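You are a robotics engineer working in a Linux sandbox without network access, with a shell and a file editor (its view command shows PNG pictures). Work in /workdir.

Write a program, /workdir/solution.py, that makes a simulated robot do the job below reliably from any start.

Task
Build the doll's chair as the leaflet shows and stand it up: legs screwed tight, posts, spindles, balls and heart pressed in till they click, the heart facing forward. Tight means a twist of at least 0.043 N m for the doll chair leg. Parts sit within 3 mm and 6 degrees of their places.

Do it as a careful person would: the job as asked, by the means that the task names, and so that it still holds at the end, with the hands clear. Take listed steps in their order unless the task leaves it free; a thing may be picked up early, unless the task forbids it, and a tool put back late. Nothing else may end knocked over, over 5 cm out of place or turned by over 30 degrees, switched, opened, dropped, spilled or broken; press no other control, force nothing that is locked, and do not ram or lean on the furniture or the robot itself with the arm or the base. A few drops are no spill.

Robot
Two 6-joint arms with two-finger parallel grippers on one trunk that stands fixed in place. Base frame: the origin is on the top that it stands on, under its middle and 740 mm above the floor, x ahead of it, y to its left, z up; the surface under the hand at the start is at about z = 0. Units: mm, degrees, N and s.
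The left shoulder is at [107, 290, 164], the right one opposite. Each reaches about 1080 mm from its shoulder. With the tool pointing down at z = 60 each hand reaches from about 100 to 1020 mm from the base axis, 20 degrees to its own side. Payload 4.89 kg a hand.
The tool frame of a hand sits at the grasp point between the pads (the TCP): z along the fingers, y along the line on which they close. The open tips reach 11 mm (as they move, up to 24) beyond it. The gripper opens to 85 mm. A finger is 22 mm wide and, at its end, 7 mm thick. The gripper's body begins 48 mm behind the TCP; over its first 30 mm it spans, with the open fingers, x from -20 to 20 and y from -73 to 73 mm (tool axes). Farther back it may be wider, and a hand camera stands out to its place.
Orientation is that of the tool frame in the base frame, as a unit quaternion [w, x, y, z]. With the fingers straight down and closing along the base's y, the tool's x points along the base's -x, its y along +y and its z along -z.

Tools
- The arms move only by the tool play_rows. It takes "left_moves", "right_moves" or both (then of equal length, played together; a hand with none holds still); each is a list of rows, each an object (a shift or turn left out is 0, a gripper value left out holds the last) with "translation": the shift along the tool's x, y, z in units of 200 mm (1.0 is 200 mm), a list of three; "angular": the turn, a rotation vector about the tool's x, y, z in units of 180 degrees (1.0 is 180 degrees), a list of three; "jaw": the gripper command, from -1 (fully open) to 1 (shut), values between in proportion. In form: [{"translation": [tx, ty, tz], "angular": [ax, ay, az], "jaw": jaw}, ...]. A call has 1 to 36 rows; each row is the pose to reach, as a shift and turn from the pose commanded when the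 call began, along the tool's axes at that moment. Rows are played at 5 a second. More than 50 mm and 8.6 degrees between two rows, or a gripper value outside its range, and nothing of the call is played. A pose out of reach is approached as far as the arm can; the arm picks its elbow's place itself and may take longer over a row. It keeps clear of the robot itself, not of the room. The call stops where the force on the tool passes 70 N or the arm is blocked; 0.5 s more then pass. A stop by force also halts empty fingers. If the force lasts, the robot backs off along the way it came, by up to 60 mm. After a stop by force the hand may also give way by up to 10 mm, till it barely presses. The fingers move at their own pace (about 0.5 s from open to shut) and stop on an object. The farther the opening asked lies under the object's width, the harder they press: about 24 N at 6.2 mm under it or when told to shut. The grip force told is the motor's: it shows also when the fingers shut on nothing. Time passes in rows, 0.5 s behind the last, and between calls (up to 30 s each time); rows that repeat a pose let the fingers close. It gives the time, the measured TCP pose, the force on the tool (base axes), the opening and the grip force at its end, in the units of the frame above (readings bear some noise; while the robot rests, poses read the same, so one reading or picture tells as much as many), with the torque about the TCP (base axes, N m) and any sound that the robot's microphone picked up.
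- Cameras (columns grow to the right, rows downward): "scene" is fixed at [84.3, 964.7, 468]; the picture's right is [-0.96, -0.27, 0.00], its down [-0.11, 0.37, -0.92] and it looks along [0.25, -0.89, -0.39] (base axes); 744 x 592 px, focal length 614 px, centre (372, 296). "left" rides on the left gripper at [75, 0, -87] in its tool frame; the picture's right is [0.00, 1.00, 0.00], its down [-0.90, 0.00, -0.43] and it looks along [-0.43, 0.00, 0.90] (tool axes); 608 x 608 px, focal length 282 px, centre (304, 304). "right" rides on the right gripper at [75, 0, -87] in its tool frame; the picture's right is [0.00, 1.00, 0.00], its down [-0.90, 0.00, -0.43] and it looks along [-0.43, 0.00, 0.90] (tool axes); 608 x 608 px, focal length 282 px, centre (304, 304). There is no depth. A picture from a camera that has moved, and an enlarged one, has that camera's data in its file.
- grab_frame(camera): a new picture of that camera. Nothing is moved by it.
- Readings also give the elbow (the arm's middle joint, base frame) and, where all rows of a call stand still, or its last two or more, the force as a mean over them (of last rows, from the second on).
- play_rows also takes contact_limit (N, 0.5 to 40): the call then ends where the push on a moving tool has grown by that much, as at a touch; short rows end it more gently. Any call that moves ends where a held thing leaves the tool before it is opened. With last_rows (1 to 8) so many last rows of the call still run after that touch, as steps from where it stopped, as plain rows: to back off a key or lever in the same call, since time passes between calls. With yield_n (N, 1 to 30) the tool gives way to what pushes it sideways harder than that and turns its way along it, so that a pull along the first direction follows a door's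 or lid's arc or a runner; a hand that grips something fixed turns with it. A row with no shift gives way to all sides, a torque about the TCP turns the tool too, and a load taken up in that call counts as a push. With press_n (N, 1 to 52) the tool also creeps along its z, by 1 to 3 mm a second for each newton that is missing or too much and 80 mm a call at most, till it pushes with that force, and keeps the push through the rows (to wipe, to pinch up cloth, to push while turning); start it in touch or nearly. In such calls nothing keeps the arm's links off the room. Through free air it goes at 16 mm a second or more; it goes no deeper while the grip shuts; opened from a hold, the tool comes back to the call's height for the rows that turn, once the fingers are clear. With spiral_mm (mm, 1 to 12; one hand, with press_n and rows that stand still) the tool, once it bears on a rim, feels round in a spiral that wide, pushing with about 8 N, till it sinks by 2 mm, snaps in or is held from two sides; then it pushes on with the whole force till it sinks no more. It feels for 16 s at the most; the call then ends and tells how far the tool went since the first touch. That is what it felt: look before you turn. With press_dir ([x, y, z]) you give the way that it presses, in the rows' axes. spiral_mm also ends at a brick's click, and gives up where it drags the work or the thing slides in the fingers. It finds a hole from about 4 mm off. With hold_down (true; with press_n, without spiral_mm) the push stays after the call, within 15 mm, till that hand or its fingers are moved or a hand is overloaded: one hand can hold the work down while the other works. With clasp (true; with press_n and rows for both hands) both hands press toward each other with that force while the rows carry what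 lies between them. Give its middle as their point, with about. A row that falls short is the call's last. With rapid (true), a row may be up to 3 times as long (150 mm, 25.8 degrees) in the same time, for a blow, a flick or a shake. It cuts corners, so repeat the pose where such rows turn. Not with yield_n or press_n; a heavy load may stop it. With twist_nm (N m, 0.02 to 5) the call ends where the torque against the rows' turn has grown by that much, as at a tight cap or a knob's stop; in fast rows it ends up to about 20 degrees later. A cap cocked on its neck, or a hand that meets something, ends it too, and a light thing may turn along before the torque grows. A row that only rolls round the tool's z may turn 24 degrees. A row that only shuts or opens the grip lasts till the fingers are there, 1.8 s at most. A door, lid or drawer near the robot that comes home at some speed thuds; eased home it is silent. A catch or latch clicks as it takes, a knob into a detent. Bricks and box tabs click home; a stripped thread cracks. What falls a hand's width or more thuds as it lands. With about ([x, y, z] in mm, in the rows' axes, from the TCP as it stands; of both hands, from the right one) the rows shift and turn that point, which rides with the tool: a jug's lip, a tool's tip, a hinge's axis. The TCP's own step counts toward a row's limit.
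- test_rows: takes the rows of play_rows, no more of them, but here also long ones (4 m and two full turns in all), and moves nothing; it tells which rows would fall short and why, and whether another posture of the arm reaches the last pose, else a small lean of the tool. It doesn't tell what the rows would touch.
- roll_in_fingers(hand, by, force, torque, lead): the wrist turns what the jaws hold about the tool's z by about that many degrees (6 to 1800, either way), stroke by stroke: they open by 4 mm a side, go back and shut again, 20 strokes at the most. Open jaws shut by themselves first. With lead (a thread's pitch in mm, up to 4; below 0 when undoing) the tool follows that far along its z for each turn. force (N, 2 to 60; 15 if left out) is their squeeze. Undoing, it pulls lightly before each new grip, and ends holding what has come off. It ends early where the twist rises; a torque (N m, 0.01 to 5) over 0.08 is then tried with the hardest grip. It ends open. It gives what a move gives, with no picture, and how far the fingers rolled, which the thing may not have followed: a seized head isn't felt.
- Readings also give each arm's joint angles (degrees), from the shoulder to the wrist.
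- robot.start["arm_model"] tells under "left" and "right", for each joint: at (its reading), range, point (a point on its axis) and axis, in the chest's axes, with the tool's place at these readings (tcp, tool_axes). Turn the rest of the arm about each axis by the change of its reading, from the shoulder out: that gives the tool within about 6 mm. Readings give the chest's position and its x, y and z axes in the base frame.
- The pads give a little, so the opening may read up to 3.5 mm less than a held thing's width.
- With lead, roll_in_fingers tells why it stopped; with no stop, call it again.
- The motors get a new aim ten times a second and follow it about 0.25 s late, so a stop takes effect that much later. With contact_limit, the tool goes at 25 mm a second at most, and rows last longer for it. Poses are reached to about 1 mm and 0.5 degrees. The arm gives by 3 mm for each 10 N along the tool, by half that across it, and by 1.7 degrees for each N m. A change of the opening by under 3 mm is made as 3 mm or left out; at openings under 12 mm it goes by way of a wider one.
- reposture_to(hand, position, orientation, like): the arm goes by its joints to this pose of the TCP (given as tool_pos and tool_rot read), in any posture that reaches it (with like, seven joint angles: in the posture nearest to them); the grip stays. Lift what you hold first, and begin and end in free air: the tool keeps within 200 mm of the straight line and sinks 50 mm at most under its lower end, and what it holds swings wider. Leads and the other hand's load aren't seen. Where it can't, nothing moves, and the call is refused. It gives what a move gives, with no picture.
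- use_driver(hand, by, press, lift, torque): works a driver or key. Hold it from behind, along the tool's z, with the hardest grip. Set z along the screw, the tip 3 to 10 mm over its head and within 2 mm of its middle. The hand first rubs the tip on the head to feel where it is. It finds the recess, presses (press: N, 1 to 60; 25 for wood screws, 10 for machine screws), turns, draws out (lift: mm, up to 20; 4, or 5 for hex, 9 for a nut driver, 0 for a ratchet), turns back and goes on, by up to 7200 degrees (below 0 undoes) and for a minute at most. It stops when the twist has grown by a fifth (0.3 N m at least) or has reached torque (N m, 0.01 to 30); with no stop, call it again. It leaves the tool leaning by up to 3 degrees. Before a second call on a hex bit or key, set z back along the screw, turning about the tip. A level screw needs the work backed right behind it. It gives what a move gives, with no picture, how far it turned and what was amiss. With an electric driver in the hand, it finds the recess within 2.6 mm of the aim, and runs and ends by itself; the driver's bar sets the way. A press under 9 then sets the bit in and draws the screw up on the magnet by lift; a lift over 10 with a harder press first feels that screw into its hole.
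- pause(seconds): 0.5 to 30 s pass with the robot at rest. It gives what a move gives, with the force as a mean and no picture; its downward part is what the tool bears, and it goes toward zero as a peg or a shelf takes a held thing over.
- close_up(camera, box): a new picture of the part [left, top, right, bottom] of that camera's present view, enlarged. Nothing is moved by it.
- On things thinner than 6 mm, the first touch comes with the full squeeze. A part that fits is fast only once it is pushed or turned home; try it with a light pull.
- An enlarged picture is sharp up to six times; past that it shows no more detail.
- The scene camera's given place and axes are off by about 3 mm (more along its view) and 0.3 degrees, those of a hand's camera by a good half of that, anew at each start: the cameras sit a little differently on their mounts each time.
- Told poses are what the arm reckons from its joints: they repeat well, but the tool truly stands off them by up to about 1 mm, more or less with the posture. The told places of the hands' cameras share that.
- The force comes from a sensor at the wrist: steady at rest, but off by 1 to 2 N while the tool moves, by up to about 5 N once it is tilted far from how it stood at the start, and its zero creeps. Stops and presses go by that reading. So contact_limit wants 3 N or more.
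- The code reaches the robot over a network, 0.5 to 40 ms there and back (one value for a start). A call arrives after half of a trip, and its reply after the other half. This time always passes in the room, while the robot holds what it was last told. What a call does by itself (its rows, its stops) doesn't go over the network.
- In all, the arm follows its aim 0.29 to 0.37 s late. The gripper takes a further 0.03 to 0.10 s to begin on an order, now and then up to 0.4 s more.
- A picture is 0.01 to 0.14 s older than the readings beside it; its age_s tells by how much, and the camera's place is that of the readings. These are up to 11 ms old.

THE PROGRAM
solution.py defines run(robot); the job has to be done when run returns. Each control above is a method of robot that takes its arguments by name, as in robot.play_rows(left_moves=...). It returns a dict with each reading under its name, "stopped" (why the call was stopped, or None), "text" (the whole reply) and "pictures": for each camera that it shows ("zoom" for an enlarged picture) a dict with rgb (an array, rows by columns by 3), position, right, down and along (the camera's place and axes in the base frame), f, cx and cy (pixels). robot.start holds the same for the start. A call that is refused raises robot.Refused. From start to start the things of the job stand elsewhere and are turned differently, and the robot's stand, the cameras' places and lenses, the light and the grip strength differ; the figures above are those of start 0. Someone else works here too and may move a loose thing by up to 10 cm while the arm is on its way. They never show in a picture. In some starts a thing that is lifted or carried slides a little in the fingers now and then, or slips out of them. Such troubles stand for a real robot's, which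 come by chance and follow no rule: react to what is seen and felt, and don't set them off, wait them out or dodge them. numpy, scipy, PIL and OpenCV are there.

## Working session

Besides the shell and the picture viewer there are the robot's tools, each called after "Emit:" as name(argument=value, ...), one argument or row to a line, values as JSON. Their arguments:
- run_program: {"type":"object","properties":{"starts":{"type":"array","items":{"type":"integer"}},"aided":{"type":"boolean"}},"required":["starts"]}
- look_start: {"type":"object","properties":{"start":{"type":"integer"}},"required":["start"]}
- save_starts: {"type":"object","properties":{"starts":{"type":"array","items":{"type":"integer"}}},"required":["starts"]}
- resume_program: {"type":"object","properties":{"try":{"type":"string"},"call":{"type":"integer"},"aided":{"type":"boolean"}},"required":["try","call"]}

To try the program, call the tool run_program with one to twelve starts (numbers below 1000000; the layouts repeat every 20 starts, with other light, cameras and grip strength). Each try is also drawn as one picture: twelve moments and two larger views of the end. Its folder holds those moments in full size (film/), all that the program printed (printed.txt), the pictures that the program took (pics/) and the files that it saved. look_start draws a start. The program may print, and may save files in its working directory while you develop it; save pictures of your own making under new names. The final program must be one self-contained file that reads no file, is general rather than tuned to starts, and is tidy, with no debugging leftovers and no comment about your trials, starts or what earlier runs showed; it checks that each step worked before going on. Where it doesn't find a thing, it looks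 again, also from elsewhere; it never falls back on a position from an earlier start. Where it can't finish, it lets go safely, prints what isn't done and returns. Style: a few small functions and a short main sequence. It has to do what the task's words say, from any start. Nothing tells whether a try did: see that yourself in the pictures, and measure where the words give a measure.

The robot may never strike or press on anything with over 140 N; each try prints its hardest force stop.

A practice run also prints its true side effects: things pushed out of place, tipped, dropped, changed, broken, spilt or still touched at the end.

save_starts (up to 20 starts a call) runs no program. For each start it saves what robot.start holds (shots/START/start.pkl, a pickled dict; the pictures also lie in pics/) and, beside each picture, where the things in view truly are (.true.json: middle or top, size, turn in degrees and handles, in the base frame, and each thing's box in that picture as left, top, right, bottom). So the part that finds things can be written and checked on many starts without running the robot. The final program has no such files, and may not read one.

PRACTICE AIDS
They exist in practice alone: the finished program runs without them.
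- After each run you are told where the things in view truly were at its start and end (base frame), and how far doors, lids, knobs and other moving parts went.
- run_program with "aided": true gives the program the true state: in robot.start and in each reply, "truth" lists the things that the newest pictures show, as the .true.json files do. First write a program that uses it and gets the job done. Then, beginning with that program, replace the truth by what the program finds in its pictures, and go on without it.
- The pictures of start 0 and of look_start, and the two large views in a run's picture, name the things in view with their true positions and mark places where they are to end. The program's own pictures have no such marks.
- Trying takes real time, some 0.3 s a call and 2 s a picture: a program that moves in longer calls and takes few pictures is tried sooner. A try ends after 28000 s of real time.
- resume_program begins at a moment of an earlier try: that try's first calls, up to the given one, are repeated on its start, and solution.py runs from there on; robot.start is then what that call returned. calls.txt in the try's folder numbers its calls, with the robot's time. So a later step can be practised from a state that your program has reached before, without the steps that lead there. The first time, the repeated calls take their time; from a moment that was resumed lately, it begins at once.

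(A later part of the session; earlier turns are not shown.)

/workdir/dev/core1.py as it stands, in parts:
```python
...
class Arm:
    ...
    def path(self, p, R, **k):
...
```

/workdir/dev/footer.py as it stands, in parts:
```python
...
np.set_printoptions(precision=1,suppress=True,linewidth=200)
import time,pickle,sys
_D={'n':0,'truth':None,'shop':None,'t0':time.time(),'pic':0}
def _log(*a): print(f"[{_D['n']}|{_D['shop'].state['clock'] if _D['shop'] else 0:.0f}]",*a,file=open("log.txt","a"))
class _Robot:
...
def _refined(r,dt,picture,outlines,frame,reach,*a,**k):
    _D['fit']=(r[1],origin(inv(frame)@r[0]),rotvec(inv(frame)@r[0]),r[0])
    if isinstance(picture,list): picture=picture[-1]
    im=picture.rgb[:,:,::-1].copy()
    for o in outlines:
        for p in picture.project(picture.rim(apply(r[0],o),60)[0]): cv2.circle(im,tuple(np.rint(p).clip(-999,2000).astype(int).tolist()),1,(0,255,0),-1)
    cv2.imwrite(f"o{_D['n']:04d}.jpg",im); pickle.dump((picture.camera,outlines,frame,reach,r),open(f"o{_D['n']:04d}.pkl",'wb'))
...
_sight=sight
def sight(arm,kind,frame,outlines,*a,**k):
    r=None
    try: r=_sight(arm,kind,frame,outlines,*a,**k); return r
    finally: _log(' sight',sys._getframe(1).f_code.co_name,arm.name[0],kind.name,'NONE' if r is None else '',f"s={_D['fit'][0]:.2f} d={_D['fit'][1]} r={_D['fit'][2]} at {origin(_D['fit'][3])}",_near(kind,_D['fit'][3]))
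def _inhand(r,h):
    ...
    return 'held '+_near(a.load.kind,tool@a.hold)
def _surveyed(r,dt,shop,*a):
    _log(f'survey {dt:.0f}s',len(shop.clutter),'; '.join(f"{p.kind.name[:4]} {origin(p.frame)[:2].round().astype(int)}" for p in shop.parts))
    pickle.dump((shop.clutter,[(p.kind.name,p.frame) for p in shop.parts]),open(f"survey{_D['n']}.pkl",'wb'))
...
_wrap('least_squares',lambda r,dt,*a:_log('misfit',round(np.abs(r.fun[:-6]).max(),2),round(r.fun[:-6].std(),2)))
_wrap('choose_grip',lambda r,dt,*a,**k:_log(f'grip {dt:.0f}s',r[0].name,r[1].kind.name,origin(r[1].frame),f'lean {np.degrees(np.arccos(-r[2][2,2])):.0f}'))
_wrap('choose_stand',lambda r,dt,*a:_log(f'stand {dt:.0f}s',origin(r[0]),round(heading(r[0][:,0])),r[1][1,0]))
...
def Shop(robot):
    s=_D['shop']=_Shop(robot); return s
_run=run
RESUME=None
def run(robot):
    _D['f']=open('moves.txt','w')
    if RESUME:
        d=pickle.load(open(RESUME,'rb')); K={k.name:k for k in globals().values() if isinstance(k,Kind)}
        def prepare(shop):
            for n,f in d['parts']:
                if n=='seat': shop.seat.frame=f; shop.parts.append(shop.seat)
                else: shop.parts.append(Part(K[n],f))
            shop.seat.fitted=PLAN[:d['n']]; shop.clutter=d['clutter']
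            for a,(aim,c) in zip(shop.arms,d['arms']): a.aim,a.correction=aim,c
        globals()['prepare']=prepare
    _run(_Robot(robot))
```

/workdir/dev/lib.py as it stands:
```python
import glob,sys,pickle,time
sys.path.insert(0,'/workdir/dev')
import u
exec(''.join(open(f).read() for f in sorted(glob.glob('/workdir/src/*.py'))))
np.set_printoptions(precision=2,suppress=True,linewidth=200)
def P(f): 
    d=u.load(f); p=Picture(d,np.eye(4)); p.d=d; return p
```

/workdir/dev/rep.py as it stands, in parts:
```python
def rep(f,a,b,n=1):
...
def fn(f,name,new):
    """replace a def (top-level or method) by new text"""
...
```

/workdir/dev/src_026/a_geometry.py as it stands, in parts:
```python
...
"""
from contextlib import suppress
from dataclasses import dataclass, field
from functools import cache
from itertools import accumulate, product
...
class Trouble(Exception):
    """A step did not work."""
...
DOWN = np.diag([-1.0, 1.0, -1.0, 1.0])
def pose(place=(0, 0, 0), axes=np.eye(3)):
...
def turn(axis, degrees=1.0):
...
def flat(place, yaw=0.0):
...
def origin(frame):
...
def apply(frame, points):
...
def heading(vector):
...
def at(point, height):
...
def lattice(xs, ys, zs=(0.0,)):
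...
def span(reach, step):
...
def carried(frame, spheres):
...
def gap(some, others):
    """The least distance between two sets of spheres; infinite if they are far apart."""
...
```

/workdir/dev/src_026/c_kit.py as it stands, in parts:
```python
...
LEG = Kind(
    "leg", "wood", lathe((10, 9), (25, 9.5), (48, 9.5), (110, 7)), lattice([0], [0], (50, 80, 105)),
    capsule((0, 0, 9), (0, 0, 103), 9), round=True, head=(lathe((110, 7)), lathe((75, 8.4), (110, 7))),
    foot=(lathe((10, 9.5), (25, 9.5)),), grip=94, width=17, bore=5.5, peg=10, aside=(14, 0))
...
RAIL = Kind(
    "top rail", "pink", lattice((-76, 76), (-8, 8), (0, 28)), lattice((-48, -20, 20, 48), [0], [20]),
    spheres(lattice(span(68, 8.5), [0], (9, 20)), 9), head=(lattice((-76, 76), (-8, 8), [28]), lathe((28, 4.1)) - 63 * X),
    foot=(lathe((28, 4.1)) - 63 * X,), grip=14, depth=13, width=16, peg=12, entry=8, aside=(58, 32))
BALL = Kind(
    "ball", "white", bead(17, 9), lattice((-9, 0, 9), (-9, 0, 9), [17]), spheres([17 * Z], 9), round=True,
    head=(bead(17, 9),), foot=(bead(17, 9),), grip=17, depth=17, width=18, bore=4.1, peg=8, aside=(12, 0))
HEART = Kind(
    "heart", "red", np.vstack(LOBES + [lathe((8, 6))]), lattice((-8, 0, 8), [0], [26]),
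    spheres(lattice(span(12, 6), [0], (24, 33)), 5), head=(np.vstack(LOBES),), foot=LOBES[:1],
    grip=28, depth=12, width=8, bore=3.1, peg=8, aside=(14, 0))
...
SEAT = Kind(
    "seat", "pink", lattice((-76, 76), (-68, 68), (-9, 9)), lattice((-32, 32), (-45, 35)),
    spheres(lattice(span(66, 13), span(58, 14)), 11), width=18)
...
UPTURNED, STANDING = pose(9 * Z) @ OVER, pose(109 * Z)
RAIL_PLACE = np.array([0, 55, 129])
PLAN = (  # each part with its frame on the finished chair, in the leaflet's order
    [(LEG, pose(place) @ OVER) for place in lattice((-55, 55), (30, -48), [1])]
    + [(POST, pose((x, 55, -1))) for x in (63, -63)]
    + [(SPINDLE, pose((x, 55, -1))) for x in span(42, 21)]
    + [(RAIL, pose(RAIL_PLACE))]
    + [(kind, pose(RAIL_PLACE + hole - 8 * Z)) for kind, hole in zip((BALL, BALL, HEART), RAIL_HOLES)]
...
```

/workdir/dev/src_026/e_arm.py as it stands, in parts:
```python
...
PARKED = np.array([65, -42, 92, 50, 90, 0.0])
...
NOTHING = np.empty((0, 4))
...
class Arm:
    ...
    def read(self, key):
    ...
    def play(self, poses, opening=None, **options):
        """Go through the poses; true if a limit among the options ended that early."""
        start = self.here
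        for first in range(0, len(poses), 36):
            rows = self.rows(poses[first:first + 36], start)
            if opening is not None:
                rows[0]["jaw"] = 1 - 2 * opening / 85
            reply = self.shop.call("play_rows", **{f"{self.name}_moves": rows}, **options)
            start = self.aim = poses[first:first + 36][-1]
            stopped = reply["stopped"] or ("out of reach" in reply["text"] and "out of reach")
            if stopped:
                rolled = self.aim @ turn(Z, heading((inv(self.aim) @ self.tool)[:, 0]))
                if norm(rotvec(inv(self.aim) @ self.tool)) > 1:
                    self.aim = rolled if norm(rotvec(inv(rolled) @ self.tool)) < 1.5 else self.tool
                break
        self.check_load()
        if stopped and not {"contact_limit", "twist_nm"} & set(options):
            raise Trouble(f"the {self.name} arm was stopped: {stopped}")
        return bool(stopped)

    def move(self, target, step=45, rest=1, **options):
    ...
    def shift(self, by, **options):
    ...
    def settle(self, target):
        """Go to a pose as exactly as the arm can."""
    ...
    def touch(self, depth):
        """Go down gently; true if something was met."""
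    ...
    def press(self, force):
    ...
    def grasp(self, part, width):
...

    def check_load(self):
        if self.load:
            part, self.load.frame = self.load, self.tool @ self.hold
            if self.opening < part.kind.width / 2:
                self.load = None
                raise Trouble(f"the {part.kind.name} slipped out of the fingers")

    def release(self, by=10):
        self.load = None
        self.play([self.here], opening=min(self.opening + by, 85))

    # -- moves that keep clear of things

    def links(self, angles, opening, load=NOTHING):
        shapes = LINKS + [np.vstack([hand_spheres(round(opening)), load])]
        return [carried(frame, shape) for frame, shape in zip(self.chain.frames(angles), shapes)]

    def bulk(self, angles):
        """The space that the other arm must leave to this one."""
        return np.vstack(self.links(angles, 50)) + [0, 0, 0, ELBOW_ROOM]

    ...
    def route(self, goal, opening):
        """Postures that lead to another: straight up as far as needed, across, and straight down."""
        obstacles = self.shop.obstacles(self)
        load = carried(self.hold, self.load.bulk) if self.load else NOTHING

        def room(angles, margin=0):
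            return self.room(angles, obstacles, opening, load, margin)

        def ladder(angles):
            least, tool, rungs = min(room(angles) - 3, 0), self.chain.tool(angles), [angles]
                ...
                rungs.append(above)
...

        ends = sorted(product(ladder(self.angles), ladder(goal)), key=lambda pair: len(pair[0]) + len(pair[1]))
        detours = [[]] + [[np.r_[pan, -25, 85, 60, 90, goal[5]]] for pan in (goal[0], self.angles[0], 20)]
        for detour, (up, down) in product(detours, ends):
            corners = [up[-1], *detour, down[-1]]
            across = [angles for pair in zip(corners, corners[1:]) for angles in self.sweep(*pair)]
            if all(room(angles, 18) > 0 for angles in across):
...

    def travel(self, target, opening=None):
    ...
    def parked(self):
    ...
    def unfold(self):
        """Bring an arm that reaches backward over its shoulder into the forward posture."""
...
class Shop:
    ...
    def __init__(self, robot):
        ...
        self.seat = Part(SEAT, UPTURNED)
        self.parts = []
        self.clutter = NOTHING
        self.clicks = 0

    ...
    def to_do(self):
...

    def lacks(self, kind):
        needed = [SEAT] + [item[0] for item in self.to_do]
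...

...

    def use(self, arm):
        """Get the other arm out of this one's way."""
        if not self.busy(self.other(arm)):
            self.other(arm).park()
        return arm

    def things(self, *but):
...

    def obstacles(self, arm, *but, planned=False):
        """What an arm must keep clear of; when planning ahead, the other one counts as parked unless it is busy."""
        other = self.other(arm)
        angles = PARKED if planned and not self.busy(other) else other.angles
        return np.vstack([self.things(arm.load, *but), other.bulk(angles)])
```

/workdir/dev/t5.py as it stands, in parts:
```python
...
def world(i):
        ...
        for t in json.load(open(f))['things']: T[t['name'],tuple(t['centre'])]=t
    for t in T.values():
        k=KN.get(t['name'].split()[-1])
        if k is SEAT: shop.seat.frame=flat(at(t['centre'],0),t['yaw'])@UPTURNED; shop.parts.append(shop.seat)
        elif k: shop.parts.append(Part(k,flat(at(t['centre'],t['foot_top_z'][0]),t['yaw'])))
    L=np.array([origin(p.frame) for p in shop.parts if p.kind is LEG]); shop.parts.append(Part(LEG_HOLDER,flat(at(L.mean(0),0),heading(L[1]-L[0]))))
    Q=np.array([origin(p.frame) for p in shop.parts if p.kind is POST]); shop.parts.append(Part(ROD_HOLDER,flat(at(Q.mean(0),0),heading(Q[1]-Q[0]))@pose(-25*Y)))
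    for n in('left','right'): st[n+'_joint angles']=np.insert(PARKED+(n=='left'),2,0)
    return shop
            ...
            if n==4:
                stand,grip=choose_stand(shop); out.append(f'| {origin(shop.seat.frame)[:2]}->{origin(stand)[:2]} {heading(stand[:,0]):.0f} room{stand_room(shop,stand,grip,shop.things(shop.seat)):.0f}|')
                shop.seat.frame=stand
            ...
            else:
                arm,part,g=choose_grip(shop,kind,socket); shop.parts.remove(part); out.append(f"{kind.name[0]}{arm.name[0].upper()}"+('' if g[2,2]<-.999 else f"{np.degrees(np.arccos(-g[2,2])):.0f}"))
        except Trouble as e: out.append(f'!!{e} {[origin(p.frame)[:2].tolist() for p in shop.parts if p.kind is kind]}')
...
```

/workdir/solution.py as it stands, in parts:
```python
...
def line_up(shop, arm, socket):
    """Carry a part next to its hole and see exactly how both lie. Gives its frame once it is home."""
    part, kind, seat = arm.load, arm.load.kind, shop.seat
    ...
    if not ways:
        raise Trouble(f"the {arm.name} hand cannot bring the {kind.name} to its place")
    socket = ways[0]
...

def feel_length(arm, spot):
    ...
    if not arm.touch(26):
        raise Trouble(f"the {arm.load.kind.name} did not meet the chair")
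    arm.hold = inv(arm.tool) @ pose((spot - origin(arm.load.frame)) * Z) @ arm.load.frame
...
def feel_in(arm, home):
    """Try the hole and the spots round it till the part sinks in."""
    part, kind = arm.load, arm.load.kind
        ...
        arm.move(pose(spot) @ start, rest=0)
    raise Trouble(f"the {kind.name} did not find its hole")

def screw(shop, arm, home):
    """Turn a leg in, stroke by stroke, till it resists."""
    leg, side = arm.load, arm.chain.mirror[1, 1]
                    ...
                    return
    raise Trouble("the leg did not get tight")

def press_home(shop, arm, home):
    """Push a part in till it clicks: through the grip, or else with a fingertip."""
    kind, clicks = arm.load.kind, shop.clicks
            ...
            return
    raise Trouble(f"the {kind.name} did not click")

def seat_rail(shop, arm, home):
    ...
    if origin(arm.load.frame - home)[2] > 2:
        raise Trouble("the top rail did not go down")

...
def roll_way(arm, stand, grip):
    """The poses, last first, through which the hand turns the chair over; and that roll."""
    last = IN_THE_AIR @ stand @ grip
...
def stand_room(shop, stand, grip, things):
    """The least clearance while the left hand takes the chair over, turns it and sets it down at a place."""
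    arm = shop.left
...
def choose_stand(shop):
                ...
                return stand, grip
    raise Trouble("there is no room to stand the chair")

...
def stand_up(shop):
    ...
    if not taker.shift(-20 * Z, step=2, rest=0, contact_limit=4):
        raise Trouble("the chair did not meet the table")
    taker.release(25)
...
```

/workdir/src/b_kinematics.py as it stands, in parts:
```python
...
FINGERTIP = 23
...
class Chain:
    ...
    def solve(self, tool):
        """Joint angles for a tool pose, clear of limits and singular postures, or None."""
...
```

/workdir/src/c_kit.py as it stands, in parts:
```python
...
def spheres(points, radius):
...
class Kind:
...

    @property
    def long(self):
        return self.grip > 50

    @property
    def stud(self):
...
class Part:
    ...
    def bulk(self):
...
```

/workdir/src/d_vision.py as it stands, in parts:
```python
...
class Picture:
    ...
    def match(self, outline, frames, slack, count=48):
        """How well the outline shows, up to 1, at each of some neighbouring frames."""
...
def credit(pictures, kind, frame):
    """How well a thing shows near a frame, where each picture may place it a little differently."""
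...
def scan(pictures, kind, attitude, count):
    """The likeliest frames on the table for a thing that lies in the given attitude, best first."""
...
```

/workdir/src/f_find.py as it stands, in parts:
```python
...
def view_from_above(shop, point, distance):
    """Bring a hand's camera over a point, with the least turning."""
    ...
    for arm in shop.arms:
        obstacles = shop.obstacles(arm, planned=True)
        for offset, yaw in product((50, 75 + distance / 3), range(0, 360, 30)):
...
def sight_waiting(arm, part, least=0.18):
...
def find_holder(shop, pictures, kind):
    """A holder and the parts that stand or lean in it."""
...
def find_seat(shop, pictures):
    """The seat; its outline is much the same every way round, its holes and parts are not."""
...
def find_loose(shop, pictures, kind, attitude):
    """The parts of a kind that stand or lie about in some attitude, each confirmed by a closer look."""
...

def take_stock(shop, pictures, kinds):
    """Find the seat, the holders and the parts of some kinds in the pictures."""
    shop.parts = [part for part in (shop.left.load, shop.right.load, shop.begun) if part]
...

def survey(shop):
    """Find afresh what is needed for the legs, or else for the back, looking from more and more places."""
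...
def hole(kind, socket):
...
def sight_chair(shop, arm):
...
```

```bash
cd /workdir/dev; python3 - <<'E'
from rep import *
fn('f','take_stock','''
def take_stock(shop, pictures, kinds, anywhere):
    """Find the seat, the holders and some kinds of parts: where they stand, or anywhere they may have fallen."""
    shop.parts = [part for part in (shop.left.load, shop.right.load, shop.begun) if part]
    find_seat(shop, pictures)
    for kind in HOLDERS:
        find_holder(shop, pictures, kind)
    levels = [0, origin(shop.seat.frame)[2] + 9] if anywhere else [0]
    for level, kind in product(levels, kinds) if shop.seat in shop.parts else []:
        if not kind.long:
            find_loose(shop, pictures, kind, pose(level * Z))
        if anywhere and kind is not RAIL:
            find_loose(shop, pictures, kind, pose(level * Z) @ kind.fallen)
''')
rep('f','def survey(shop):','def survey(shop, anywhere=False):')
rep('f','take_stock(shop, pictures, kinds)\n','take_stock(shop, pictures, kinds, anywhere)\n')
# ---- arm
fn('e','check_load','''
    def check_load(self):
        if self.load:
            part, self.load.frame = self.load, self.tool @ self.hold
            if self.opening < min(part.kind.girth) / 2:
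                self.load = None
                raise Trouble(f"the {part.kind.name} slipped out of the fingers")
''')
rep('e','''    # -- moves that keep clear of things
''','''    def let_go(self, by=10):
        if self.load:
            self.release(by)
        self.move(self.here @ pose(-55 * Z), step=20, rest=0)

    # -- moves that keep clear of things

    @property
    def burden(self):
        return carried(self.hold, self.load.bulk) if self.load else NOTHING
''')
rep('e','''        obstacles = self.shop.obstacles(self)
        load = carried(self.hold, self.load.bulk) if self.load else NOTHING
''','''        obstacles, load = self.shop.obstacles(self), self.burden
''')
rep('e','''        detours = [[]] + [[np.r_[pan, -25, 85, 60, 90, goal[5]]] for pan in (goal[0], self.angles[0], 20)]
''','''        detours = [[]] + [[np.r_[pan, -25, 85, 60, 90, goal[5]]] for pan in (goal[0], self.angles[0], 20)]
        detours.append([np.r_[pan, PARKED[1:5], goal[5]] for pan in (self.angles[0], goal[0])])
''')
fn('e','park','''
    def fold(self, pan):
        self.travel(self.chain.tool(np.r_[pan, PARKED[1:5], np.clip(self.angles[5] + 40, -150, 150)]))

    def park(self):
        if not self.parked:
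            self.fold(PARKED[0])
''')
rep('e','''        self.parts = []
''','''        self.parts = []
        self.begun = None  # a part that is in its hole but not yet home
''')
rep('e','''    def lacks(self, kind):''','''    @property
    def next(self):
        return self.to_do[0][0] if self.to_do else None

    def lacks(self, kind):''')
fn('e','busy','')
fn('e','use','''
    def use(self, arm):
        """Get the other arm out of this one's way."""
        self.other(arm).park()
        return arm
''')
fn('e','obstacles','''
    def obstacles(self, arm, *but, planned=False):
        """What an arm must keep clear of; when planning ahead, the other one counts as parked."""
        other = self.other(arm)
        return np.vstack([self.things(arm.load, *but), other.bulk(PARKED if planned else other.angles)])
''')
rep('a','from contextlib import suppress\n','from contextlib import suppress\nfrom copy import copy\n')
E
cat > ../src/g_steps.py <<'E'
# ---------------------------------------------------------------- choosing a grip

LEANS = ((0,), (12, -12), (24, -24), (40, -40))  # of a hand that has no room to be upright


def grip_of(kind, lean=0):
    """The tool's pose in the frame of a part that it takes as it stands."""
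    return pose(kind.grip * Z) @ DOWN @ turn(Y, lean) @ pose(-kind.depth * Z)


def fallen_grip(part, lean):
    """A lying part is taken aslant from its head end, with the corners of the fingertips."""
    kind, lean = part.kind, lean - 48
    slant = np.arccos(part.frame[2, 2]) + np.radians(lean)
    depth = FINGERTIP - (min(kind.girth) / 2 - 1 - 11 * abs(np.sin(slant))) / np.cos(slant)
    spin = 0 if kind.round else heading(-part.frame[2])
    return turn(Z, spin) @ grip_of(kind, lean) @ pose((kind.depth - depth) * Z)


def girth(kind, grip):
    return np.abs(grip[:2, 1]) @ kind.girth


def beside(socket, offset, height):
    """A frame above a socket, shifted along its x and toward the chair's front."""
    return pose(-offset[1] * Y) @ socket @ pose((offset[0], 0, height))


def headroom(kind):
    """How far above its place a part clears its neighbours."""
    return kind.outline[:, 2].max() + kind.peg + 25


def ways_home(shop, arm, grip):
    """The turns of the next socket that suit its part and that the arm can give it; best first."""
    kind, socket = shop.to_do[0]
    obstacles, ways = shop.obstacles(arm, shop.begun, planned=True), []
    aslant = kind.long and grip[2, 2] > -0.95
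    for spin in range(0, 360, 30) if kind is LEG else range(150, 400, 30) if aslant else (0, 180):
        way = socket @ turn(Z, spin)
        stations = [way @ pose(kind.peg * Z)] + [beside(way, kind.aside, h) for h in (kind.peg + 14, headroom(kind))]
        postures = [arm.chain.solve(shop.seat.frame @ station @ grip) for station in stations]
        if all(arm.room(angles, obstacles, girth(kind, grip) + 8) > -3 and abs(angles[5]) < 165 for angles in postures):
            ways.append((np.abs(postures[0] - arm.angles).sum(), way))
    return [way for _, way in sorted(ways, key=lambda item: item[0])]


def ways_to_take(arm, part, grip, obstacles):
    """A part's frames, turned to suit the hand, in which it can be taken; each with a merit."""
    opening = girth(part.kind, grip) + 14
    if part.upright:
        spins = range(0, 360, 15 if part.kind.round else 180)
    else:
        spins = [heading(-part.frame[2]) if part.kind.round else 0]
    for spin in spins:
        frame = part.frame @ turn(Z, spin)
        tool = frame @ grip
        low, high = arm.chain.solve(tool), arm.chain.solve(tool @ pose(-60 * Z))
        room = arm.room(low, obstacles, opening)
        if room > part.upright and arm.room(high, obstacles, opening) > 1:
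            failures = sum(np.allclose(tool, earlier, atol=(0.7, 0.7, 0.7, 20)) for earlier in arm.tried)
            effort = norm(origin(tool - arm.chain.base)) / 150 + abs(low[5] - arm.angles[5]) / 60 + arm.parked
            yield min(room, 15) - effort - 20 * failures, frame


def grips(shop, parts, leans):
    """The ways to take one of some parts so that it can be fitted next: merit, arm, part, its frame, grip."""
    for arm, lean, part in product(shop.arms, leans, [part for part in parts if part.kind is shop.next]):
        grip = grip_of(part.kind, lean) if part.upright else fallen_grip(part, lean)
        if ways_home(shop, arm, grip):
            for merit, frame in ways_to_take(arm, part, grip, shop.obstacles(arm, part, planned=True)):
                yield merit, arm, part, frame, grip


def choose_grip(shop, parts):
    options = []
    for leans in LEANS:
        options += grips(shop, parts, leans)
        if any(option[0] > -10 for option in options):
            break
    if not options:
        raise Trouble(f"no hand can take a {shop.next.name}")
    return max(options, key=lambda option: option[0])[1:]


# ---------------------------------------------------------------- fitting a part


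def take(shop, parts):
    """Close a hand on one of some parts."""
    arm, part, part.frame, grip = choose_grip(shop, parts)
    arm.tried.append(part.frame @ grip)
    shop.use(arm).travel(part.frame @ grip @ pose(-60 * Z), opening=girth(part.kind, grip) + 14)
    sight_waiting(arm, part)
    if part.upright:
        arm.move(part.frame @ grip @ pose(-55 * Z), rest=0)
        if arm.move(part.frame @ grip, step=5, rest=2, contact_limit=6):
            raise Trouble(f"the hand did not get to the {part.kind.name}")
    else:
        arm.move(pose(25 * Z) @ part.frame @ grip, step=20, rest=2)
        arm.touch(50)
        arm.shift(1.5 * Z, rest=2)
        part.frame = arm.tool @ inv(grip)
    arm.grasp(part, girth(part.kind, grip))
    return arm


def pick(shop):
    arm = take(shop, shop.parts)
    arm.shift(20 * Z, step=7, rest=0)
    return arm


def put_back(shop, arm):
    """Set what a hand holds down where it was taken."""
    shop.use(arm).travel(pose(25 * Z) @ arm.source @ inv(arm.hold))
    arm.touch(45)
    arm.let_go(16)


def sight_load(arm):
    """See how a part lies in the hand; a long one that is off has swung about the pads."""
    part, kind = arm.load, arm.load.kind
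    reach, before = 22 if kind.long and arm.hold[2, 2] > -0.95 else 8, part.frame
    with suppress(Trouble):
        sight(arm, part, kind.foot, (*(reach - (reach - 2) * np.abs(arm.hold[1, :2])), 0), 0.15)
        if kind.long:
            part.frame = part.frame @ turn(Y, np.degrees(origin(inv(part.frame) @ before)[0] / kind.grip))
        arm.hold = inv(arm.tool) @ part.frame


def line_up(shop, arm):
    """Carry a part next to its hole and see exactly how both lie. Gives its frame once it is home."""
    kind, seat = arm.load.kind, shop.seat
    ways = ways_home(shop, arm, inv(arm.hold))
    if not ways:
        raise Trouble(f"the {arm.name} hand cannot bring the {kind.name} to its place")
    socket = ways[0]
    shop.use(arm).travel(seat.frame @ beside(socket, kind.aside, headroom(kind)) @ inv(arm.hold))
    sight_chair(shop, arm)
    arm.move(seat.frame @ beside(socket, kind.aside, kind.peg + 14) @ inv(arm.hold), step=30, rest=4)
    if kind.bore:
        sight(arm, seat, [hole(kind, socket)], (4, 4, 0), 0.4)
    else:
        sight_chair(shop, arm)
    sight_load(arm)
    feel_length(arm, seat.frame @ beside(socket, kind.spot, kind.peg))
    sight_load(arm)
    return seat.frame @ socket


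def feel_length(arm, spot):
    """Set a part on a known spot, to tell how far it sticks out of the hand."""
    arm.move(pose(14 * Z) @ spot @ inv(arm.hold))
    if not arm.touch(30):
        raise Trouble(f"the {arm.load.kind.name} did not meet the chair")
    arm.hold = inv(arm.tool) @ pose(origin(spot - arm.load.frame) * Z) @ arm.load.frame
    arm.shift(3 * Z, rest=2)


def feel_in(arm, home):
    """Try the hole and the spots round it till the part sinks in."""
    part, kind = arm.load, arm.load.kind
    mouth = origin(home) + kind.peg * Z
    arm.settle(pose((kind.peg + 2.5) * Z) @ home @ inv(arm.hold))
    start, miss = arm.here, at(mouth - origin(part.frame), 0)
    spots = sorted(lattice(span(4, 1), span(4, 1)), key=lambda spot: norm((spot - miss) @ home[:3, :2] * [0.7, 1]))
    for spot in spots[:30]:
        arm.settle(pose(spot) @ start)
        arm.touch(kind.entry + 4.5)
        if origin(part.frame)[2] < mouth[2] - kind.entry:
            return
        arm.move(pose(spot) @ start, rest=0)
    raise Trouble(f"the {kind.name} did not find its hole")


def screw(shop, arm, home):
    """Turn a leg in, stroke by stroke, till it resists."""
    leg, side = arm.load, arm.chain.mirror[1, 1]
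    arm.press(6)
    axis = at(origin(home), origin(leg.frame)[2])
    for stroke in range(9):
        arm.press(1)
        arm.release(12)
        upright = flat(axis + 100 * Z, heading(-arm.aim[:3, 0])) @ DOWN
        arm.move(upright, rest=0)
        arm.roll(-168 - side * arm.angles[5])
        arm.settle(pose(origin(upright), arm.aim[:3, :3]))
        arm.grasp(leg, 16)
        if arm.roll(168 - side * arm.angles[5], step=22 if stroke < 4 else 8, press_n=8, twist_nm=0.06):
            for _ in range(int(min(170 - side * arm.angles[5], 40) / 8)):
                arm.roll(8, step=4, press_n=12)
                if arm.read("torque")[2] > 0.08:
                    return
    raise Trouble("the leg did not get tight")


def press_home(shop, arm, home):
    """Push a part in till it clicks: through the grip, or else with a fingertip."""
    kind, clicks = arm.load.kind, shop.clicks
    for force in (12, 17, 21):
        arm.press(force)
        if shop.clicks > clicks:
            return
    arm.press(1)
    arm.release()
    top = origin(home) + (np.max(kind.bulk[:, 2] + kind.bulk[:, 3]) + FINGERTIP + 12) * Z
    arm.shift((top - origin(arm.tool)) * Z, step=15)
    arm.move(flat(top, heading(-arm.aim[:3, 0])) @ DOWN @ pose(3 * Y), opening=0, rest=4)
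    arm.touch(16)
    for force in (20, 28, 36):
        arm.press(force)
        if shop.clicks > clicks:
            return
    raise Trouble(f"the {kind.name} did not click")


def seat_rail(shop, arm, home):
    arm.touch(8)
    arm.press(12)
    if origin(arm.load.frame - home)[2] > 2:
        raise Trouble("the top rail did not go down")


def fit(shop):
    """Fit the next part of the plan, or go on with one that is begun."""
    kind, socket = shop.to_do[0]
    part, shop.begun = shop.begun, None
    if part:
        home = part.frame = shop.seat.frame @ socket
        arm = take(shop, [part])
    else:
        arm = next((arm for arm in shop.arms if arm.load), None) or pick(shop)
        part, home = arm.load, line_up(shop, arm)
        feel_in(arm, home)
    shop.begun = part
    try:
        {LEG: screw, RAIL: seat_rail}.get(kind, press_home)(shop, arm, home)
        shop.parts.remove(part)
        shop.seat.fitted.append((kind, socket))
        shop.begun = None
    finally:
        arm.press(1)
        arm.let_go()


# ---------------------------------------------------------------- standing the chair up

EDGE_GRIPS = [pose(62 * X, np.c_[side * Y, -side * Z, -X]) for side in (1, -1)]  # in the seat's frame
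LEG_GRIPS = [socket @ turn(Z, heading(origin(inv(socket))) + spin) @ grip_of(LEG)
             for (_, socket), spin in product(PLAN[:2], (90, 270))]
IN_THE_AIR = pose(100 * Z)


def roll_way(arm, stand, grip):
    """The poses, last first, through which the hand turns the chair over; and that roll."""
    last = IN_THE_AIR @ stand @ grip
    angles = arm.chain.solve(last)
    roll = 180 * (1 if angles is None else np.sign(angles[5]) * arm.chain.mirror[1, 1])
    return [last @ turn(Z, -share * roll) for share in np.linspace(0, 1, 7)], roll


def stand_room(shop, stand, grip, things):
    """The least clearance while the left hand takes the chair over, turns it and sets it down at a place."""
    arm = shop.left
    room = gap(carried(stand, shop.seat.bulk), things)
    if room > 8:
        room = min(room, arm.room(arm.chain.solve(stand @ grip), things, 30))
    if room > 8:
        way, _ = roll_way(arm, stand, grip)
        chair = carried(inv(grip), shop.seat.bulk)
        rooms = [arm.room(arm.chain.solve(tool), things, 20, chair) for tool in way]
        rooms += [arm.room(arm.chain.solve(tool @ pose(-55 * Z)), things, 50) for tool in (way[-1], stand @ grip)]
        room = min(room, *rooms)
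    return room


def giver_room(shop, leg_grip, stand, grip):
    """The least clearance while the right hand lifts the chair by a leg and hands it over."""
    arm, seat, taking = shop.right, shop.seat, roll_way(shop.left, stand, grip)[0][-1]
    stations = ((seat.frame, shop.things(seat)), (taking @ inv(grip), shop.left.bulk(shop.left.chain.solve(taking))))
    return min(arm.room(arm.chain.solve(pose(rise * Z) @ frame @ leg_grip), obstacles, 32)
               for (frame, obstacles), rise in product(stations, (0, 80)))


def can_finish(shop, stand, leans):
    """Whether the remaining parts can be taken and fitted with the chair at a place."""
    trial = copy(shop)
    trial.seat = Part(SEAT, stand, list(shop.seat.fitted))
    trial.parts = [trial.seat] + [part for part in shop.parts if part is not shop.seat]
    for item in shop.to_do:
        option = next(grips(trial, trial.parts, leans), None)
        if option:
            trial.parts.remove(option[2])
        elif not trial.lacks(trial.next):
            return False
        trial.seat.fitted.append(item)
    return True


def choose_stand(shop):
    """Where the chair is to stand, its back toward the robot, and how the left and the right hand hold it."""
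    things, options = shop.things(shop.seat), []
    for place, yaw, grip in product(lattice(range(170, 480, 25), range(-60, 380, 25)), range(50, 130, 10), EDGE_GRIPS):
        stand = flat(place, yaw) @ STANDING
        room = stand_room(shop, stand, grip, things)
        if room > 8 and not any(np.allclose(stand @ grip, old, atol=(0.3, 0.3, 0.3, 40)) for old in shop.left.tried):
            effort = norm(origin(stand - shop.seat.frame)[:2]) + abs(yaw - 90)
            options.append((min(room, 25) - effort / 25, stand, grip))
    options = sorted(options, key=lambda option: -option[0])[:60]
    for leans, (_, stand, grip) in product([*accumulate(LEANS), None], options):
        rooms = [giver_room(shop, leg_grip, stand, grip) for leg_grip in LEG_GRIPS]
        if max(rooms) > 0 and (leans is None or can_finish(shop, stand, leans)):
            return stand, grip, LEG_GRIPS[np.argmax(np.minimum(rooms, 20))]
    raise Trouble("there is no room to stand the chair")


def lift_by_leg(shop, arm, grip):
    seat = shop.seat
    arm.travel(pose(80 * Z) @ seat.frame @ grip, opening=32)
    sight_chair(shop, arm)
    arm.move(pose(50 * Z) @ seat.frame @ grip, rest=0)
    if arm.move(seat.frame @ grip, step=5, rest=2, contact_limit=6):
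        raise Trouble("the hand did not get to the chair's leg")
    arm.grasp(seat, LEG.girth[0])
    arm.shift(30 * Z, step=5, rest=0)


def hand_over(giver, taker, taking):
    taker.travel(taking @ pose(-55 * Z), opening=60)
    try:
        if taker.move(taking, step=5, contact_limit=5):
            raise Trouble(f"the {taker.name} hand did not get to the seat's edge")
        taker.grasp(giver.load, SEAT.girth[0])
    except Trouble:
        taker.let_go()
        raise
    giver.let_go(16)
    giver.park()


def stand_up(shop):
    """The right hand lifts the chair by a leg; the left one takes it by the edge, turns it over and sets it down."""
    giver, taker = shop.right, shop.left
    if shop.seat.upright:
        return
    stand, grip, leg_grip = choose_stand(shop)
    taker.tried.append(stand @ grip)
    way, roll = roll_way(taker, stand, grip)
    shop.use(taker).fold(taker.chain.solve(way[-1])[0])
    lift_by_leg(shop, giver, leg_grip)
    giver.travel(way[-1] @ inv(grip) @ leg_grip)
    hand_over(giver, taker, way[-1])
    taker.hold, taker.source = inv(grip), stand
    taker.roll(roll, step=8)
    taker.move(pose(16 * Z) @ stand @ grip, step=20)
    if not taker.shift(-28 * Z, step=2, rest=0, contact_limit=4):
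        raise Trouble("the chair did not meet the table")
    taker.let_go(25)
    shop.seat.frame = stand


E
cat > ../src/h_main.py <<'E'
# ---------------------------------------------------------------- the job

TRIES = 5


def persist(shop, step, *arguments):
    """Do a step. After trouble, look at the table afresh and try again, every other time with a new grip."""
    for attempt in range(TRIES):
        try:
            if attempt:
                for arm in shop.arms:
                    if arm.load is shop.seat or (arm.load and attempt % 2 == 0):
                        put_back(shop, arm)
                survey(shop, anywhere=True)
            return step(shop, *arguments)
        except (Trouble, shop.robot.Refused) as trouble:
            print(f"Trouble: {trouble}.")
    raise Trouble(f"{TRIES} tries in a row failed")


def prepare(shop):
    for arm in shop.arms:
        arm.unfold()
    persist(shop, survey)
    for arm in (shop.right, shop.left):
        persist(shop, calibrate, arm)


def check_chair(shop):
    """See that the chair stands, with its rail, balls and heart on."""
    arm = view_from_above(shop, apply(shop.seat.frame, RAIL_PLACE), 150)
    sight_chair(shop, arm)
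    for kind, socket in PLAN[-4:]:
        sight(arm, Part(kind, shop.seat.frame @ socket), kind.head[:1], (3, 3, 0))


def clear_hands(shop):
    for arm in sorted(shop.arms, key=lambda arm: not arm.load):
        with suppress(Trouble, shop.robot.Refused):
            if arm.load:
                put_back(shop, arm)
            arm.park()


def run(robot):
    shop = Shop(robot)
    try:
        prepare(shop)
        while shop.next is LEG:
            persist(shop, fit)
        persist(shop, survey)
        persist(shop, stand_up)
        while shop.to_do:
            persist(shop, fit)
        check_chair(shop)
        print("The chair is built.")
    except (Trouble, robot.Refused) as trouble:
        left = [kind.name for kind, _ in shop.to_do] + ["standing the chair up"] * (not shop.seat.upright)
        print(f"Stopped: {trouble}. Not done: {', '.join(left) or 'the last check'}.")
    clear_hands(shop)
E
python3 - <<'E'
from rep import *
f='/workdir/dev/footer.py'
rep(f,'''def sight(arm,kind,frame,outlines,*a,**k):
    r=None
    try: r=_sight(arm,kind,frame,outlines,*a,**k); return r''','''def sight(arm,part,outlines,*a,**k):
    r=None; kind=part.kind
    try: r=_sight(arm,part,outlines,*a,**k); return r''')
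rep(f,"sys._getframe(1).f_code.co_name,arm","sys._getframe(1).f_code.co_name.replace('sight_waiting',sys._getframe(2).f_code.co_name).replace('sight_',''),arm")
rep(f,"f'lean {np.degrees(np.arccos(-r[2][2,2])):.0f}'","f'lean {np.degrees(np.arccos(-r[3][2,2])):.0f}'")
rep(f,"    if isinstance(picture,list): picture=picture[-1]\n","    if sys._getframe(2).f_code.co_name not in('sight','find_seat'): return\n")
rep(f,"_run=run\n","""_print=print
def print(*a,**k):
    _print(*a,**k)
    if not k: _log('!!',*a)
_run=run
""")
rep(f,"        globals()['prepare']=prepare\n","""        globals()['prepare']=prepare
        if d['n']>4 or dict(d['parts'])['seat'][2,2]>0:
            sv=survey; globals()['survey']=lambda shop,anywhere=False: anywhere and sv(shop,True)
""")
rep(f,"def _surveyed(r,dt,shop,*a):","def _surveyed(r,dt,shop,*a,**k):")
rep(f,"    _run(_Robot(robot))","    if os.path.exists('/workdir/dev/inject.py'): exec(open('/workdir/dev/inject.py').read(),globals())\n    _run(_Robot(robot))")
rep(f,"import time,pickle,sys","import time,pickle,sys,os")
f='/workdir/dev/t5.py'
rep(f,'LEG_HOLDER','HOLDERS[0]'); rep(f,'ROD_HOLDER','HOLDERS[1]')
rep(f,'stand,grip=choose','stand,grip,lg=choose'); rep(f,'arm,part,g=choose_grip(shop,kind,socket)','arm,part,_,g=choose_grip(shop,shop.parts)')
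rep(f,"    for n in('left','right'): st","""    for t in T.values():
        if t['name']=='chair leaflet': shop.clutter=carried(flat(at(t['centre'],0),t['yaw']),spheres(np.array([(x,y,(y+96)*265/193) for x in span(210,21) for y in span(96,12)]),5))
    for n in('left','right'): st""")
E
./mk; python3 t5.py $(seq 0 9) > o1.txt 2>&1 & python3 t5.py $(seq 10 19) > o2.txt 2>&1; wait; cat o1.txt o2.txt
```

```text
1456 solution.py
0 9s lL lL lR lR | [283.  86.]->[270.  90.] 60 room28| pR pR sR sR sR sR sR tR bL ? hL
1 17s lL lL lL lR | [341. 111.]->[345. 115.] 70 room27| pR pR sR sR sR sR sR tR bL bR12 hL12
2 11s lL lL lL lR | [346.  37.]->[320.  40.] 80 room38| pR pR sR sR sR sR sR tL bL bL hR
3 15s lL lL lL lL | [398.  85.]->[445.  90.] 80 room38| pR pR sR sR sR sR sR tR bL bR hR
4 18s lR lL lR lR | [323.  18.]->[295.  40.] 70 room38| pR pR sR sR sR sR sR tL12 bR bR12 hL
5 10s lL lL lL lL | [400. 141.]->[420. 165.] 90 room29| pR pR sR sR sR sR sR tL bL bR hR
6 10s lL lL lL lL | [352.  95.]->[345.  90.] 80 room36| pR pR sR sR sR sR sR tR bL bL hL
7 11s lL lL lL lL | [324. -12.]->[320. -10.] 70 room38| pR pR sR sR sR sR sR tR bL bL hL
8 7s lL lL lL lL | [340.  67.]->[345.  65.] 80 room33| pR pR sR sR sR sR sR tL bL bL hL
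9 9s lL lL lL lL | [388. -20.]->[395. -10.] 70 room31| pR pR sR sR sR sL sL tR bL bL hL
10 11s lL lL lL lL | [274. -35.]->[295. -35.] 70 room38| pR pL sR sR sR sL sL tR bL bR hL
11 9s lL lL lL lL | [361.  58.]->[345.  40.] 80 room28| pR pR sR sR sR sR sR tR bL bL hL
12 20s lL lL lL lL | [380. 186.]->[470. 290.] 100 room26| pL pL sL sL sL sL sL tR bR bL12 hL
13 10s lR lL lL12 lR24 | [398. 289.]->[395. 290.] 90 room38| pL pR sL sL sL sL sL tL bL bL hL
14 8s lL lL lL lL | [374.  21.]->[370.  15.] 70 room33| pR pR sR sR sR sR sR tR bL bL hL
15 9s lL lL lL lL | [374.  24.]->[370.  15.] 80 room30| pR pR sR sR sR sR sR tL bL bL hL
16 13s lL lL lL lL | [381.  20.]->[370. -10.] 60 room30| pR pR sR sR sR sR sR tR bL bL hL
17 15s lL lL lR lR | [359.  68.]->[320.  40.] 50 room29| pR pR sR sR sR sR sR tR bR bR hL
18 11s lL lR lR lR | [352.  82.]->[370.  65.] 90 room38| pR pR sR sR sR sR sR tL bL bR hL
19 12s lL lL lR lR | [276.  -5.]->[470. 140.] 90 room38| pR pR sR sR sR sL sL tR bL bL hL
```

```bash
cd /workdir/dev; cat > inject.py <<'E'
_fit0=fit
def fit(shop):
    if len(shop.seat.fitted)>=4: raise SystemExit
    _fit0(shop)
E
./mk
```

```text
1456 solution.py
```

Emit:
run_program(
  starts=[30],
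  aided=true,
)

```text
start 30: the program ran to its end; ended at 815 s after 405 calls; force stops 0; side effects: none; picture: runs/027_start30/film.png
truly, at the start (base frame, mm): doll chair seat middle [274.0, -35.0, 9.0], turned 109.0 degrees; chair top rail middle [439.0, -67.0, 14.0], turned 108.0 degrees; doll chair leg middle [169.0, 237.0, 65.0], turned -96.0 degrees; doll chair leg middle [163.0, 177.0, 65.0], turned -96.0 degrees; doll chair leg middle [229.0, 231.0, 65.0], turned -96.0 degrees; doll chair leg middle [223.0, 171.0, 65.0], turned -96.0 degrees; chair back post middle [242.0, -203.0, 81.0], turned 78.0 degrees; chair back post middle [224.0, -291.0, 81.0], turned 78.0 degrees; chair spindle middle [233.0, -247.0, 79.0], turned 78.0 degrees; chair spindle middle [198.0, -170.0, 79.0], turned 78.0 degrees; chair spindle middle [189.0, -214.0, 79.0], turned 78.0 degrees; chair spindle middle [179.0, -258.0, 79.0], turned 78.0 degrees; chair spindle middle [170.0, -302.0, 79.0], turned 78.0 degrees; chair ball finial middle [445.0, 192.0, 13.0], turned 64.0 degrees; chair ball finial middle [154.0, -37.0, 13.0], turned -110.0 degrees; wooden heart middle [425.0, 59.0, 19.0], turned 55.0 degrees
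truly, at the end (base frame, mm): doll chair seat middle [295.0, 16.0, 109.0], turned 71.0 degrees; chair top rail middle [439.0, -67.0, 14.0], turned 108.0 degrees; doll chair leg middle [358.0, 52.0, 55.0], turned -50.0 degrees; doll chair leg middle [322.0, -52.0, 55.0], turned -68.0 degrees; doll chair leg middle [248.0, -26.0, 55.0], turned -64.0 degrees; doll chair leg middle [284.0, 78.0, 55.0], turned -64.0 degrees; chair back post middle [242.0, -203.0, 81.0], turned 78.0 degrees; chair back post middle [224.0, -291.0, 81.0], turned 78.0 degrees; chair spindle middle [233.0, -247.0, 79.0], turned 78.0 degrees; chair spindle middle [198.0, -170.0, 79.0], turned 78.0 degrees; chair spindle middle [189.0, -214.0, 79.0], turned 78.0 degrees; chair spindle middle [179.0, -258.0, 79.0], turned 78.0 degrees; chair spindle middle [170.0, -302.0, 79.0], turned 78.0 degrees; chair ball finial middle [445.0, 192.0, 13.0], turned 64.0 degrees; chair ball finial middle [154.0, -37.0, 13.0], turned -110.0 degrees; wooden heart middle [425.0, 59.0, 19.0], turned 55.0 degrees
solution.py:343: RuntimeWarning: divide by zero encountered in log2
  level = int(np.clip(np.round(np.log2(blur)), 0, 4))
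```

```bash
cd /workdir/dev; ./lg 027_start30 40 405 130 | grep -v -E 'chair . seat s|line_up . seat s'
```

```text
[46|107] misfit 0.18 0.08
[46|107] calibrated left [0.72, -0.89, -4.03] [-0.25, 0.11, 0.08]
[46|107] grip 0s left leg [227.7 230.7 10.] lean 0
[48|112] take l leg s=0.70 d=[-2.3 0.9] r=[-0.] at [230. 231.5 10.] err=[1. 0.5] dyaw=0.0 tilt=180
[57|126] load l leg s=0.47 d=[1.2 -0.1] r=[0.] at [307.6 -82.1 32.4] err=[0.5 1. 0.4] dyaw=0.0 tilt=180
[61|131] load l leg s=0.45 d=[0.2 -0.1] r=[-0.] at [307.4 -82.1 20.8] err=[0.3 0.9 -0.2] dyaw=0.0 tilt=179
[64|135] in after 3 calls, off [-0.6 -0.1 5.2]
[106|213] DONE 1 real 169s
[106|213] grip 0s left leg [162.3 176.7 10.] lean 0
[108|216] take l leg s=0.62 d=[0.7 -0.8] r=[0.] at [163.3 176.6 10.] err=[0.3 -0.4] dyaw=0.0 tilt=180
[117|230] load l leg s=0.44 d=[1.1 0.5] r=[-0.] at [262.7 -97.4 32.] err=[0.8 0.7] dyaw=0.0 tilt=180
[121|235] load l leg s=0.39 d=[0.5 -0.2] r=[-0.] at [261.8 -98.2 21.] err=[0.7 -0.1] dyaw=0.0 tilt=179
[124|239] in after 3 calls, off [-0.2 0.8 5.1]
[166|316] DONE 2 real 248s
[166|316] grip 0s left leg [222. 171. 10.] lean 0
[168|320] take l leg s=0.61 d=[0.4 -0.9] r=[0.] at [222.8 170.6 10.] err=[-0.2 -0.4] dyaw=0.0 tilt=180
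[177|333] load l leg s=0.48 d=[1.2 0.7] r=[-0.] at [312.5 27. 32.5] err=[0.7 1. 0.5] dyaw=0.0 tilt=179
[181|338] load l leg s=0.41 d=[0.7 -0.] r=[-0.] at [313. 25.7 20.7] err=[-0.1 0.6 -0.3] dyaw=0.0 tilt=179
[185|343] in after 4 calls, off [-0.5 0.1 5.5]
[225|416] DONE 3 real 326s
[225|416] grip 0s left leg [168. 236.4 10.] lean 0
[227|421] take l leg s=0.67 d=[-2. -1.2] r=[-0.] at [170.4 236.3 10.] err=[1.4 -0.7] dyaw=0.0 tilt=180
[236|434] load l leg s=0.52 d=[1.2 0.1] r=[0.] at [218.8 20.4 32.5] err=[0.9 0.5 0.5] dyaw=0.0 tilt=180
[240|439] load l leg s=0.46 d=[0.6 -0.6] r=[0.] at [219.5 19.5 20.8] err=[0.6 0.2 -0.2] dyaw=0.0 tilt=180
[243|443] in after 3 calls, off [0. -0.5 5.]
[284|518] DONE 4 real 402s
[312|582] find_loose l top rail s=0.73 d=[-0.8 0.] r=[-0.1] at [440.2 -66.7] err=[1.2 0.3] dyaw=0.4 tilt=0
[314|588] find_loose l ball s=0.85 d=[-1. -1.1] r=[0.] at [155. -37.1] err=[1. -0.1] dyaw=0.0 tilt=0
[316|592] find_loose l ball s=0.75 d=[-0.4 0.4] r=[0.] at [445.6 192.4] err=[0.6 0.4] dyaw=0.0 tilt=0
[318|596] find_loose l heart s=0.74 d=[-0.6 -0.1] r=[-0.7] at [425.8 59.5] err=[0.8 0.5] dyaw=0.5 tilt=0
[346|659] find_loose l top rail s=0.79 d=[-0.5 0.4] r=[-0.1] at [439.8 -66.6] err=[0.8 0.4] dyaw=0.5 tilt=0
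[348|667] find_loose l ball s=0.83 d=[-0.8 -0.9] r=[0.] at [155.2 -36.9] err=[1.2 0.1] dyaw=0.0 tilt=0
[350|671] find_loose l ball s=0.73 d=[-0.3 0.4] r=[0.] at [445.7 192.4] err=[0.7 0.4] dyaw=0.0 tilt=0
[352|674] find_loose l heart s=0.73 d=[-0.8 -0.2] r=[-0.7] at [425.7 59.2] err=[0.7 0.2] dyaw=0.6 tilt=0
[380|742] find_loose l top rail s=0.83 d=[-0.8 0.3] r=[-0.1] at [439.9 -66.9] err=[0.9 0.1] dyaw=0.4 tilt=0
[382|752] find_loose l ball s=0.84 d=[-1. 1.] r=[0.] at [155. -37.] err=[1. -0.] dyaw=0.0 tilt=0
[384|756] find_loose l ball s=0.73 d=[-0.3 0.2] r=[0.] at [445.7 192.2] err=[0.7 0.2] dyaw=0.0 tilt=0
[386|760] find_loose l heart s=0.73 d=[1.2 1.] r=[-0.8] at [425.9 59.6] err=[0.9 0.6] dyaw=0.4 tilt=0
[386|760] survey 373s 739 seat [281 -37]; leg [195 204]; spin [207 -243]; spin [232 -248]; post [241 -204]; post [222 -292]; spin 
[386|760] stand 7s [295. 15. 109.] 70 1.0
[405|815] DONE 4 real 824s
```

```bash
cd /workdir/dev; grep -a survey ../runs/027_start30/log.txt; cat > sv.py <<'E'
# offline survey harness
from t5 import *
import os,re
def pics(run,a,b):
    """survey pictures (first of each lookout) taken between two calls"""
    ns=[int(re.match(r'\[(\d+)',l)[1]) for l in open(f'/workdir/runs/{run}/moves.txt') if 'travel<look_round' in l]
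    return [P(f'/workdir/runs/{run}/z{n+k:04d}') for n in ns if a<=n<=b for k in (1,2) if os.path.exists(f'/workdir/runs/{run}/z{n+k:04d}.pkl')]
def truth(ps,key):
    return sorted({(tuple(t['centre']),t['tilt']) for p in ps for t in p.d['truth'] or [] if key in t['name']})
E
python3 - <<'E'
from sv import *
shop=world(10); shop.seat.fitted=PLAN[:4]
for a,b in ((0,30),(284,310),(284,345)):
    ps=pics('027_start30',a,b); shop.parts=[]
    t=time.time(); find_seat(shop,ps); print(len(ps),'seat',round(time.time()-t))
    for k in HOLDERS:
        t=time.time(); find_holder(shop,ps,k); h=[p for p in shop.parts if p.kind is k][0]; print(k.name,round(time.time()-t),origin(h.frame),[round(credit(ps,i,h.frame@pose(pl)),2) for i,pl in k.slots])
    if b<320 and a:
      for k in (RAIL,BALL,HEART):
        t=time.time(); scan(ps,k,pose(),5); print(k.name,round(time.time()-t))
E
```

```text
[28|28] survey 56s 300 seat [276 -36]; leg  [195 204]; leg [228 231]; leg [168 236]; leg [222 171]; leg [162 177]; spin [ 207 -239]; spin [ 232 -244]; post [ 241 -200]; spin [ 168 -300]; spin [ 197 -168]; post [ 222 -288]; spin [ 178 -256]; spin [ 188 -212]; knob [406 171]
[386|760] survey 373s 739 seat [281 -37]; leg  [195 204]; spin [ 207 -243]; spin [ 232 -248]; post [ 241 -204]; post [ 222 -292]; spin [ 188 -216]; spin [ 168 -304]; spin [ 178 -260]; spin [ 197 -172]; knob [406 173]; top  [440 -67]; ball [155 -37]; ball [446 192]; hear [426  60]
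8 seat 10
leg holder 3 [194.99 203.71   0.  ] [np.float64(0.3), np.float64(0.33), np.float64(0.32), np.float64(0.43)]
spindle holder 3 [ 207.36 -238.93    0.  ] [np.float64(0.36), np.float64(0.31), np.float64(0.38), np.float64(0.32), np.float64(0.24), np.float64(0.28), np.float64(0.32)]
knob holder 22 [406.11 171.     0.  ] []
8 seat 10
leg holder 3 [194.99 203.71   0.  ] [np.float64(0.1), np.float64(0.09), np.float64(0.08), np.float64(0.05)]
spindle holder 3 [ 207.36 -242.93    0.  ] [np.float64(0.35), np.float64(0.31), np.float64(0.38), np.float64(0.31), np.float64(0.23), np.float64(0.28), np.float64(0.32)]
knob holder 22 [404. 171.   0.] []
top rail 8
ball 2
heart 0
16 seat 11
leg holder 6 [194.99 203.71   0.  ] [np.float64(0.06), np.float64(0.08), np.float64(0.08), np.float64(0.08)]
spindle holder 7 [ 207.36 -242.93    0.  ] [np.float64(0.4), np.float64(0.37), np.float64(0.44), np.float64(0.34), np.float64(0.39), np.float64(0.36), np.float64(0.37)]
knob holder 43 [404. 173.   0.] []
```

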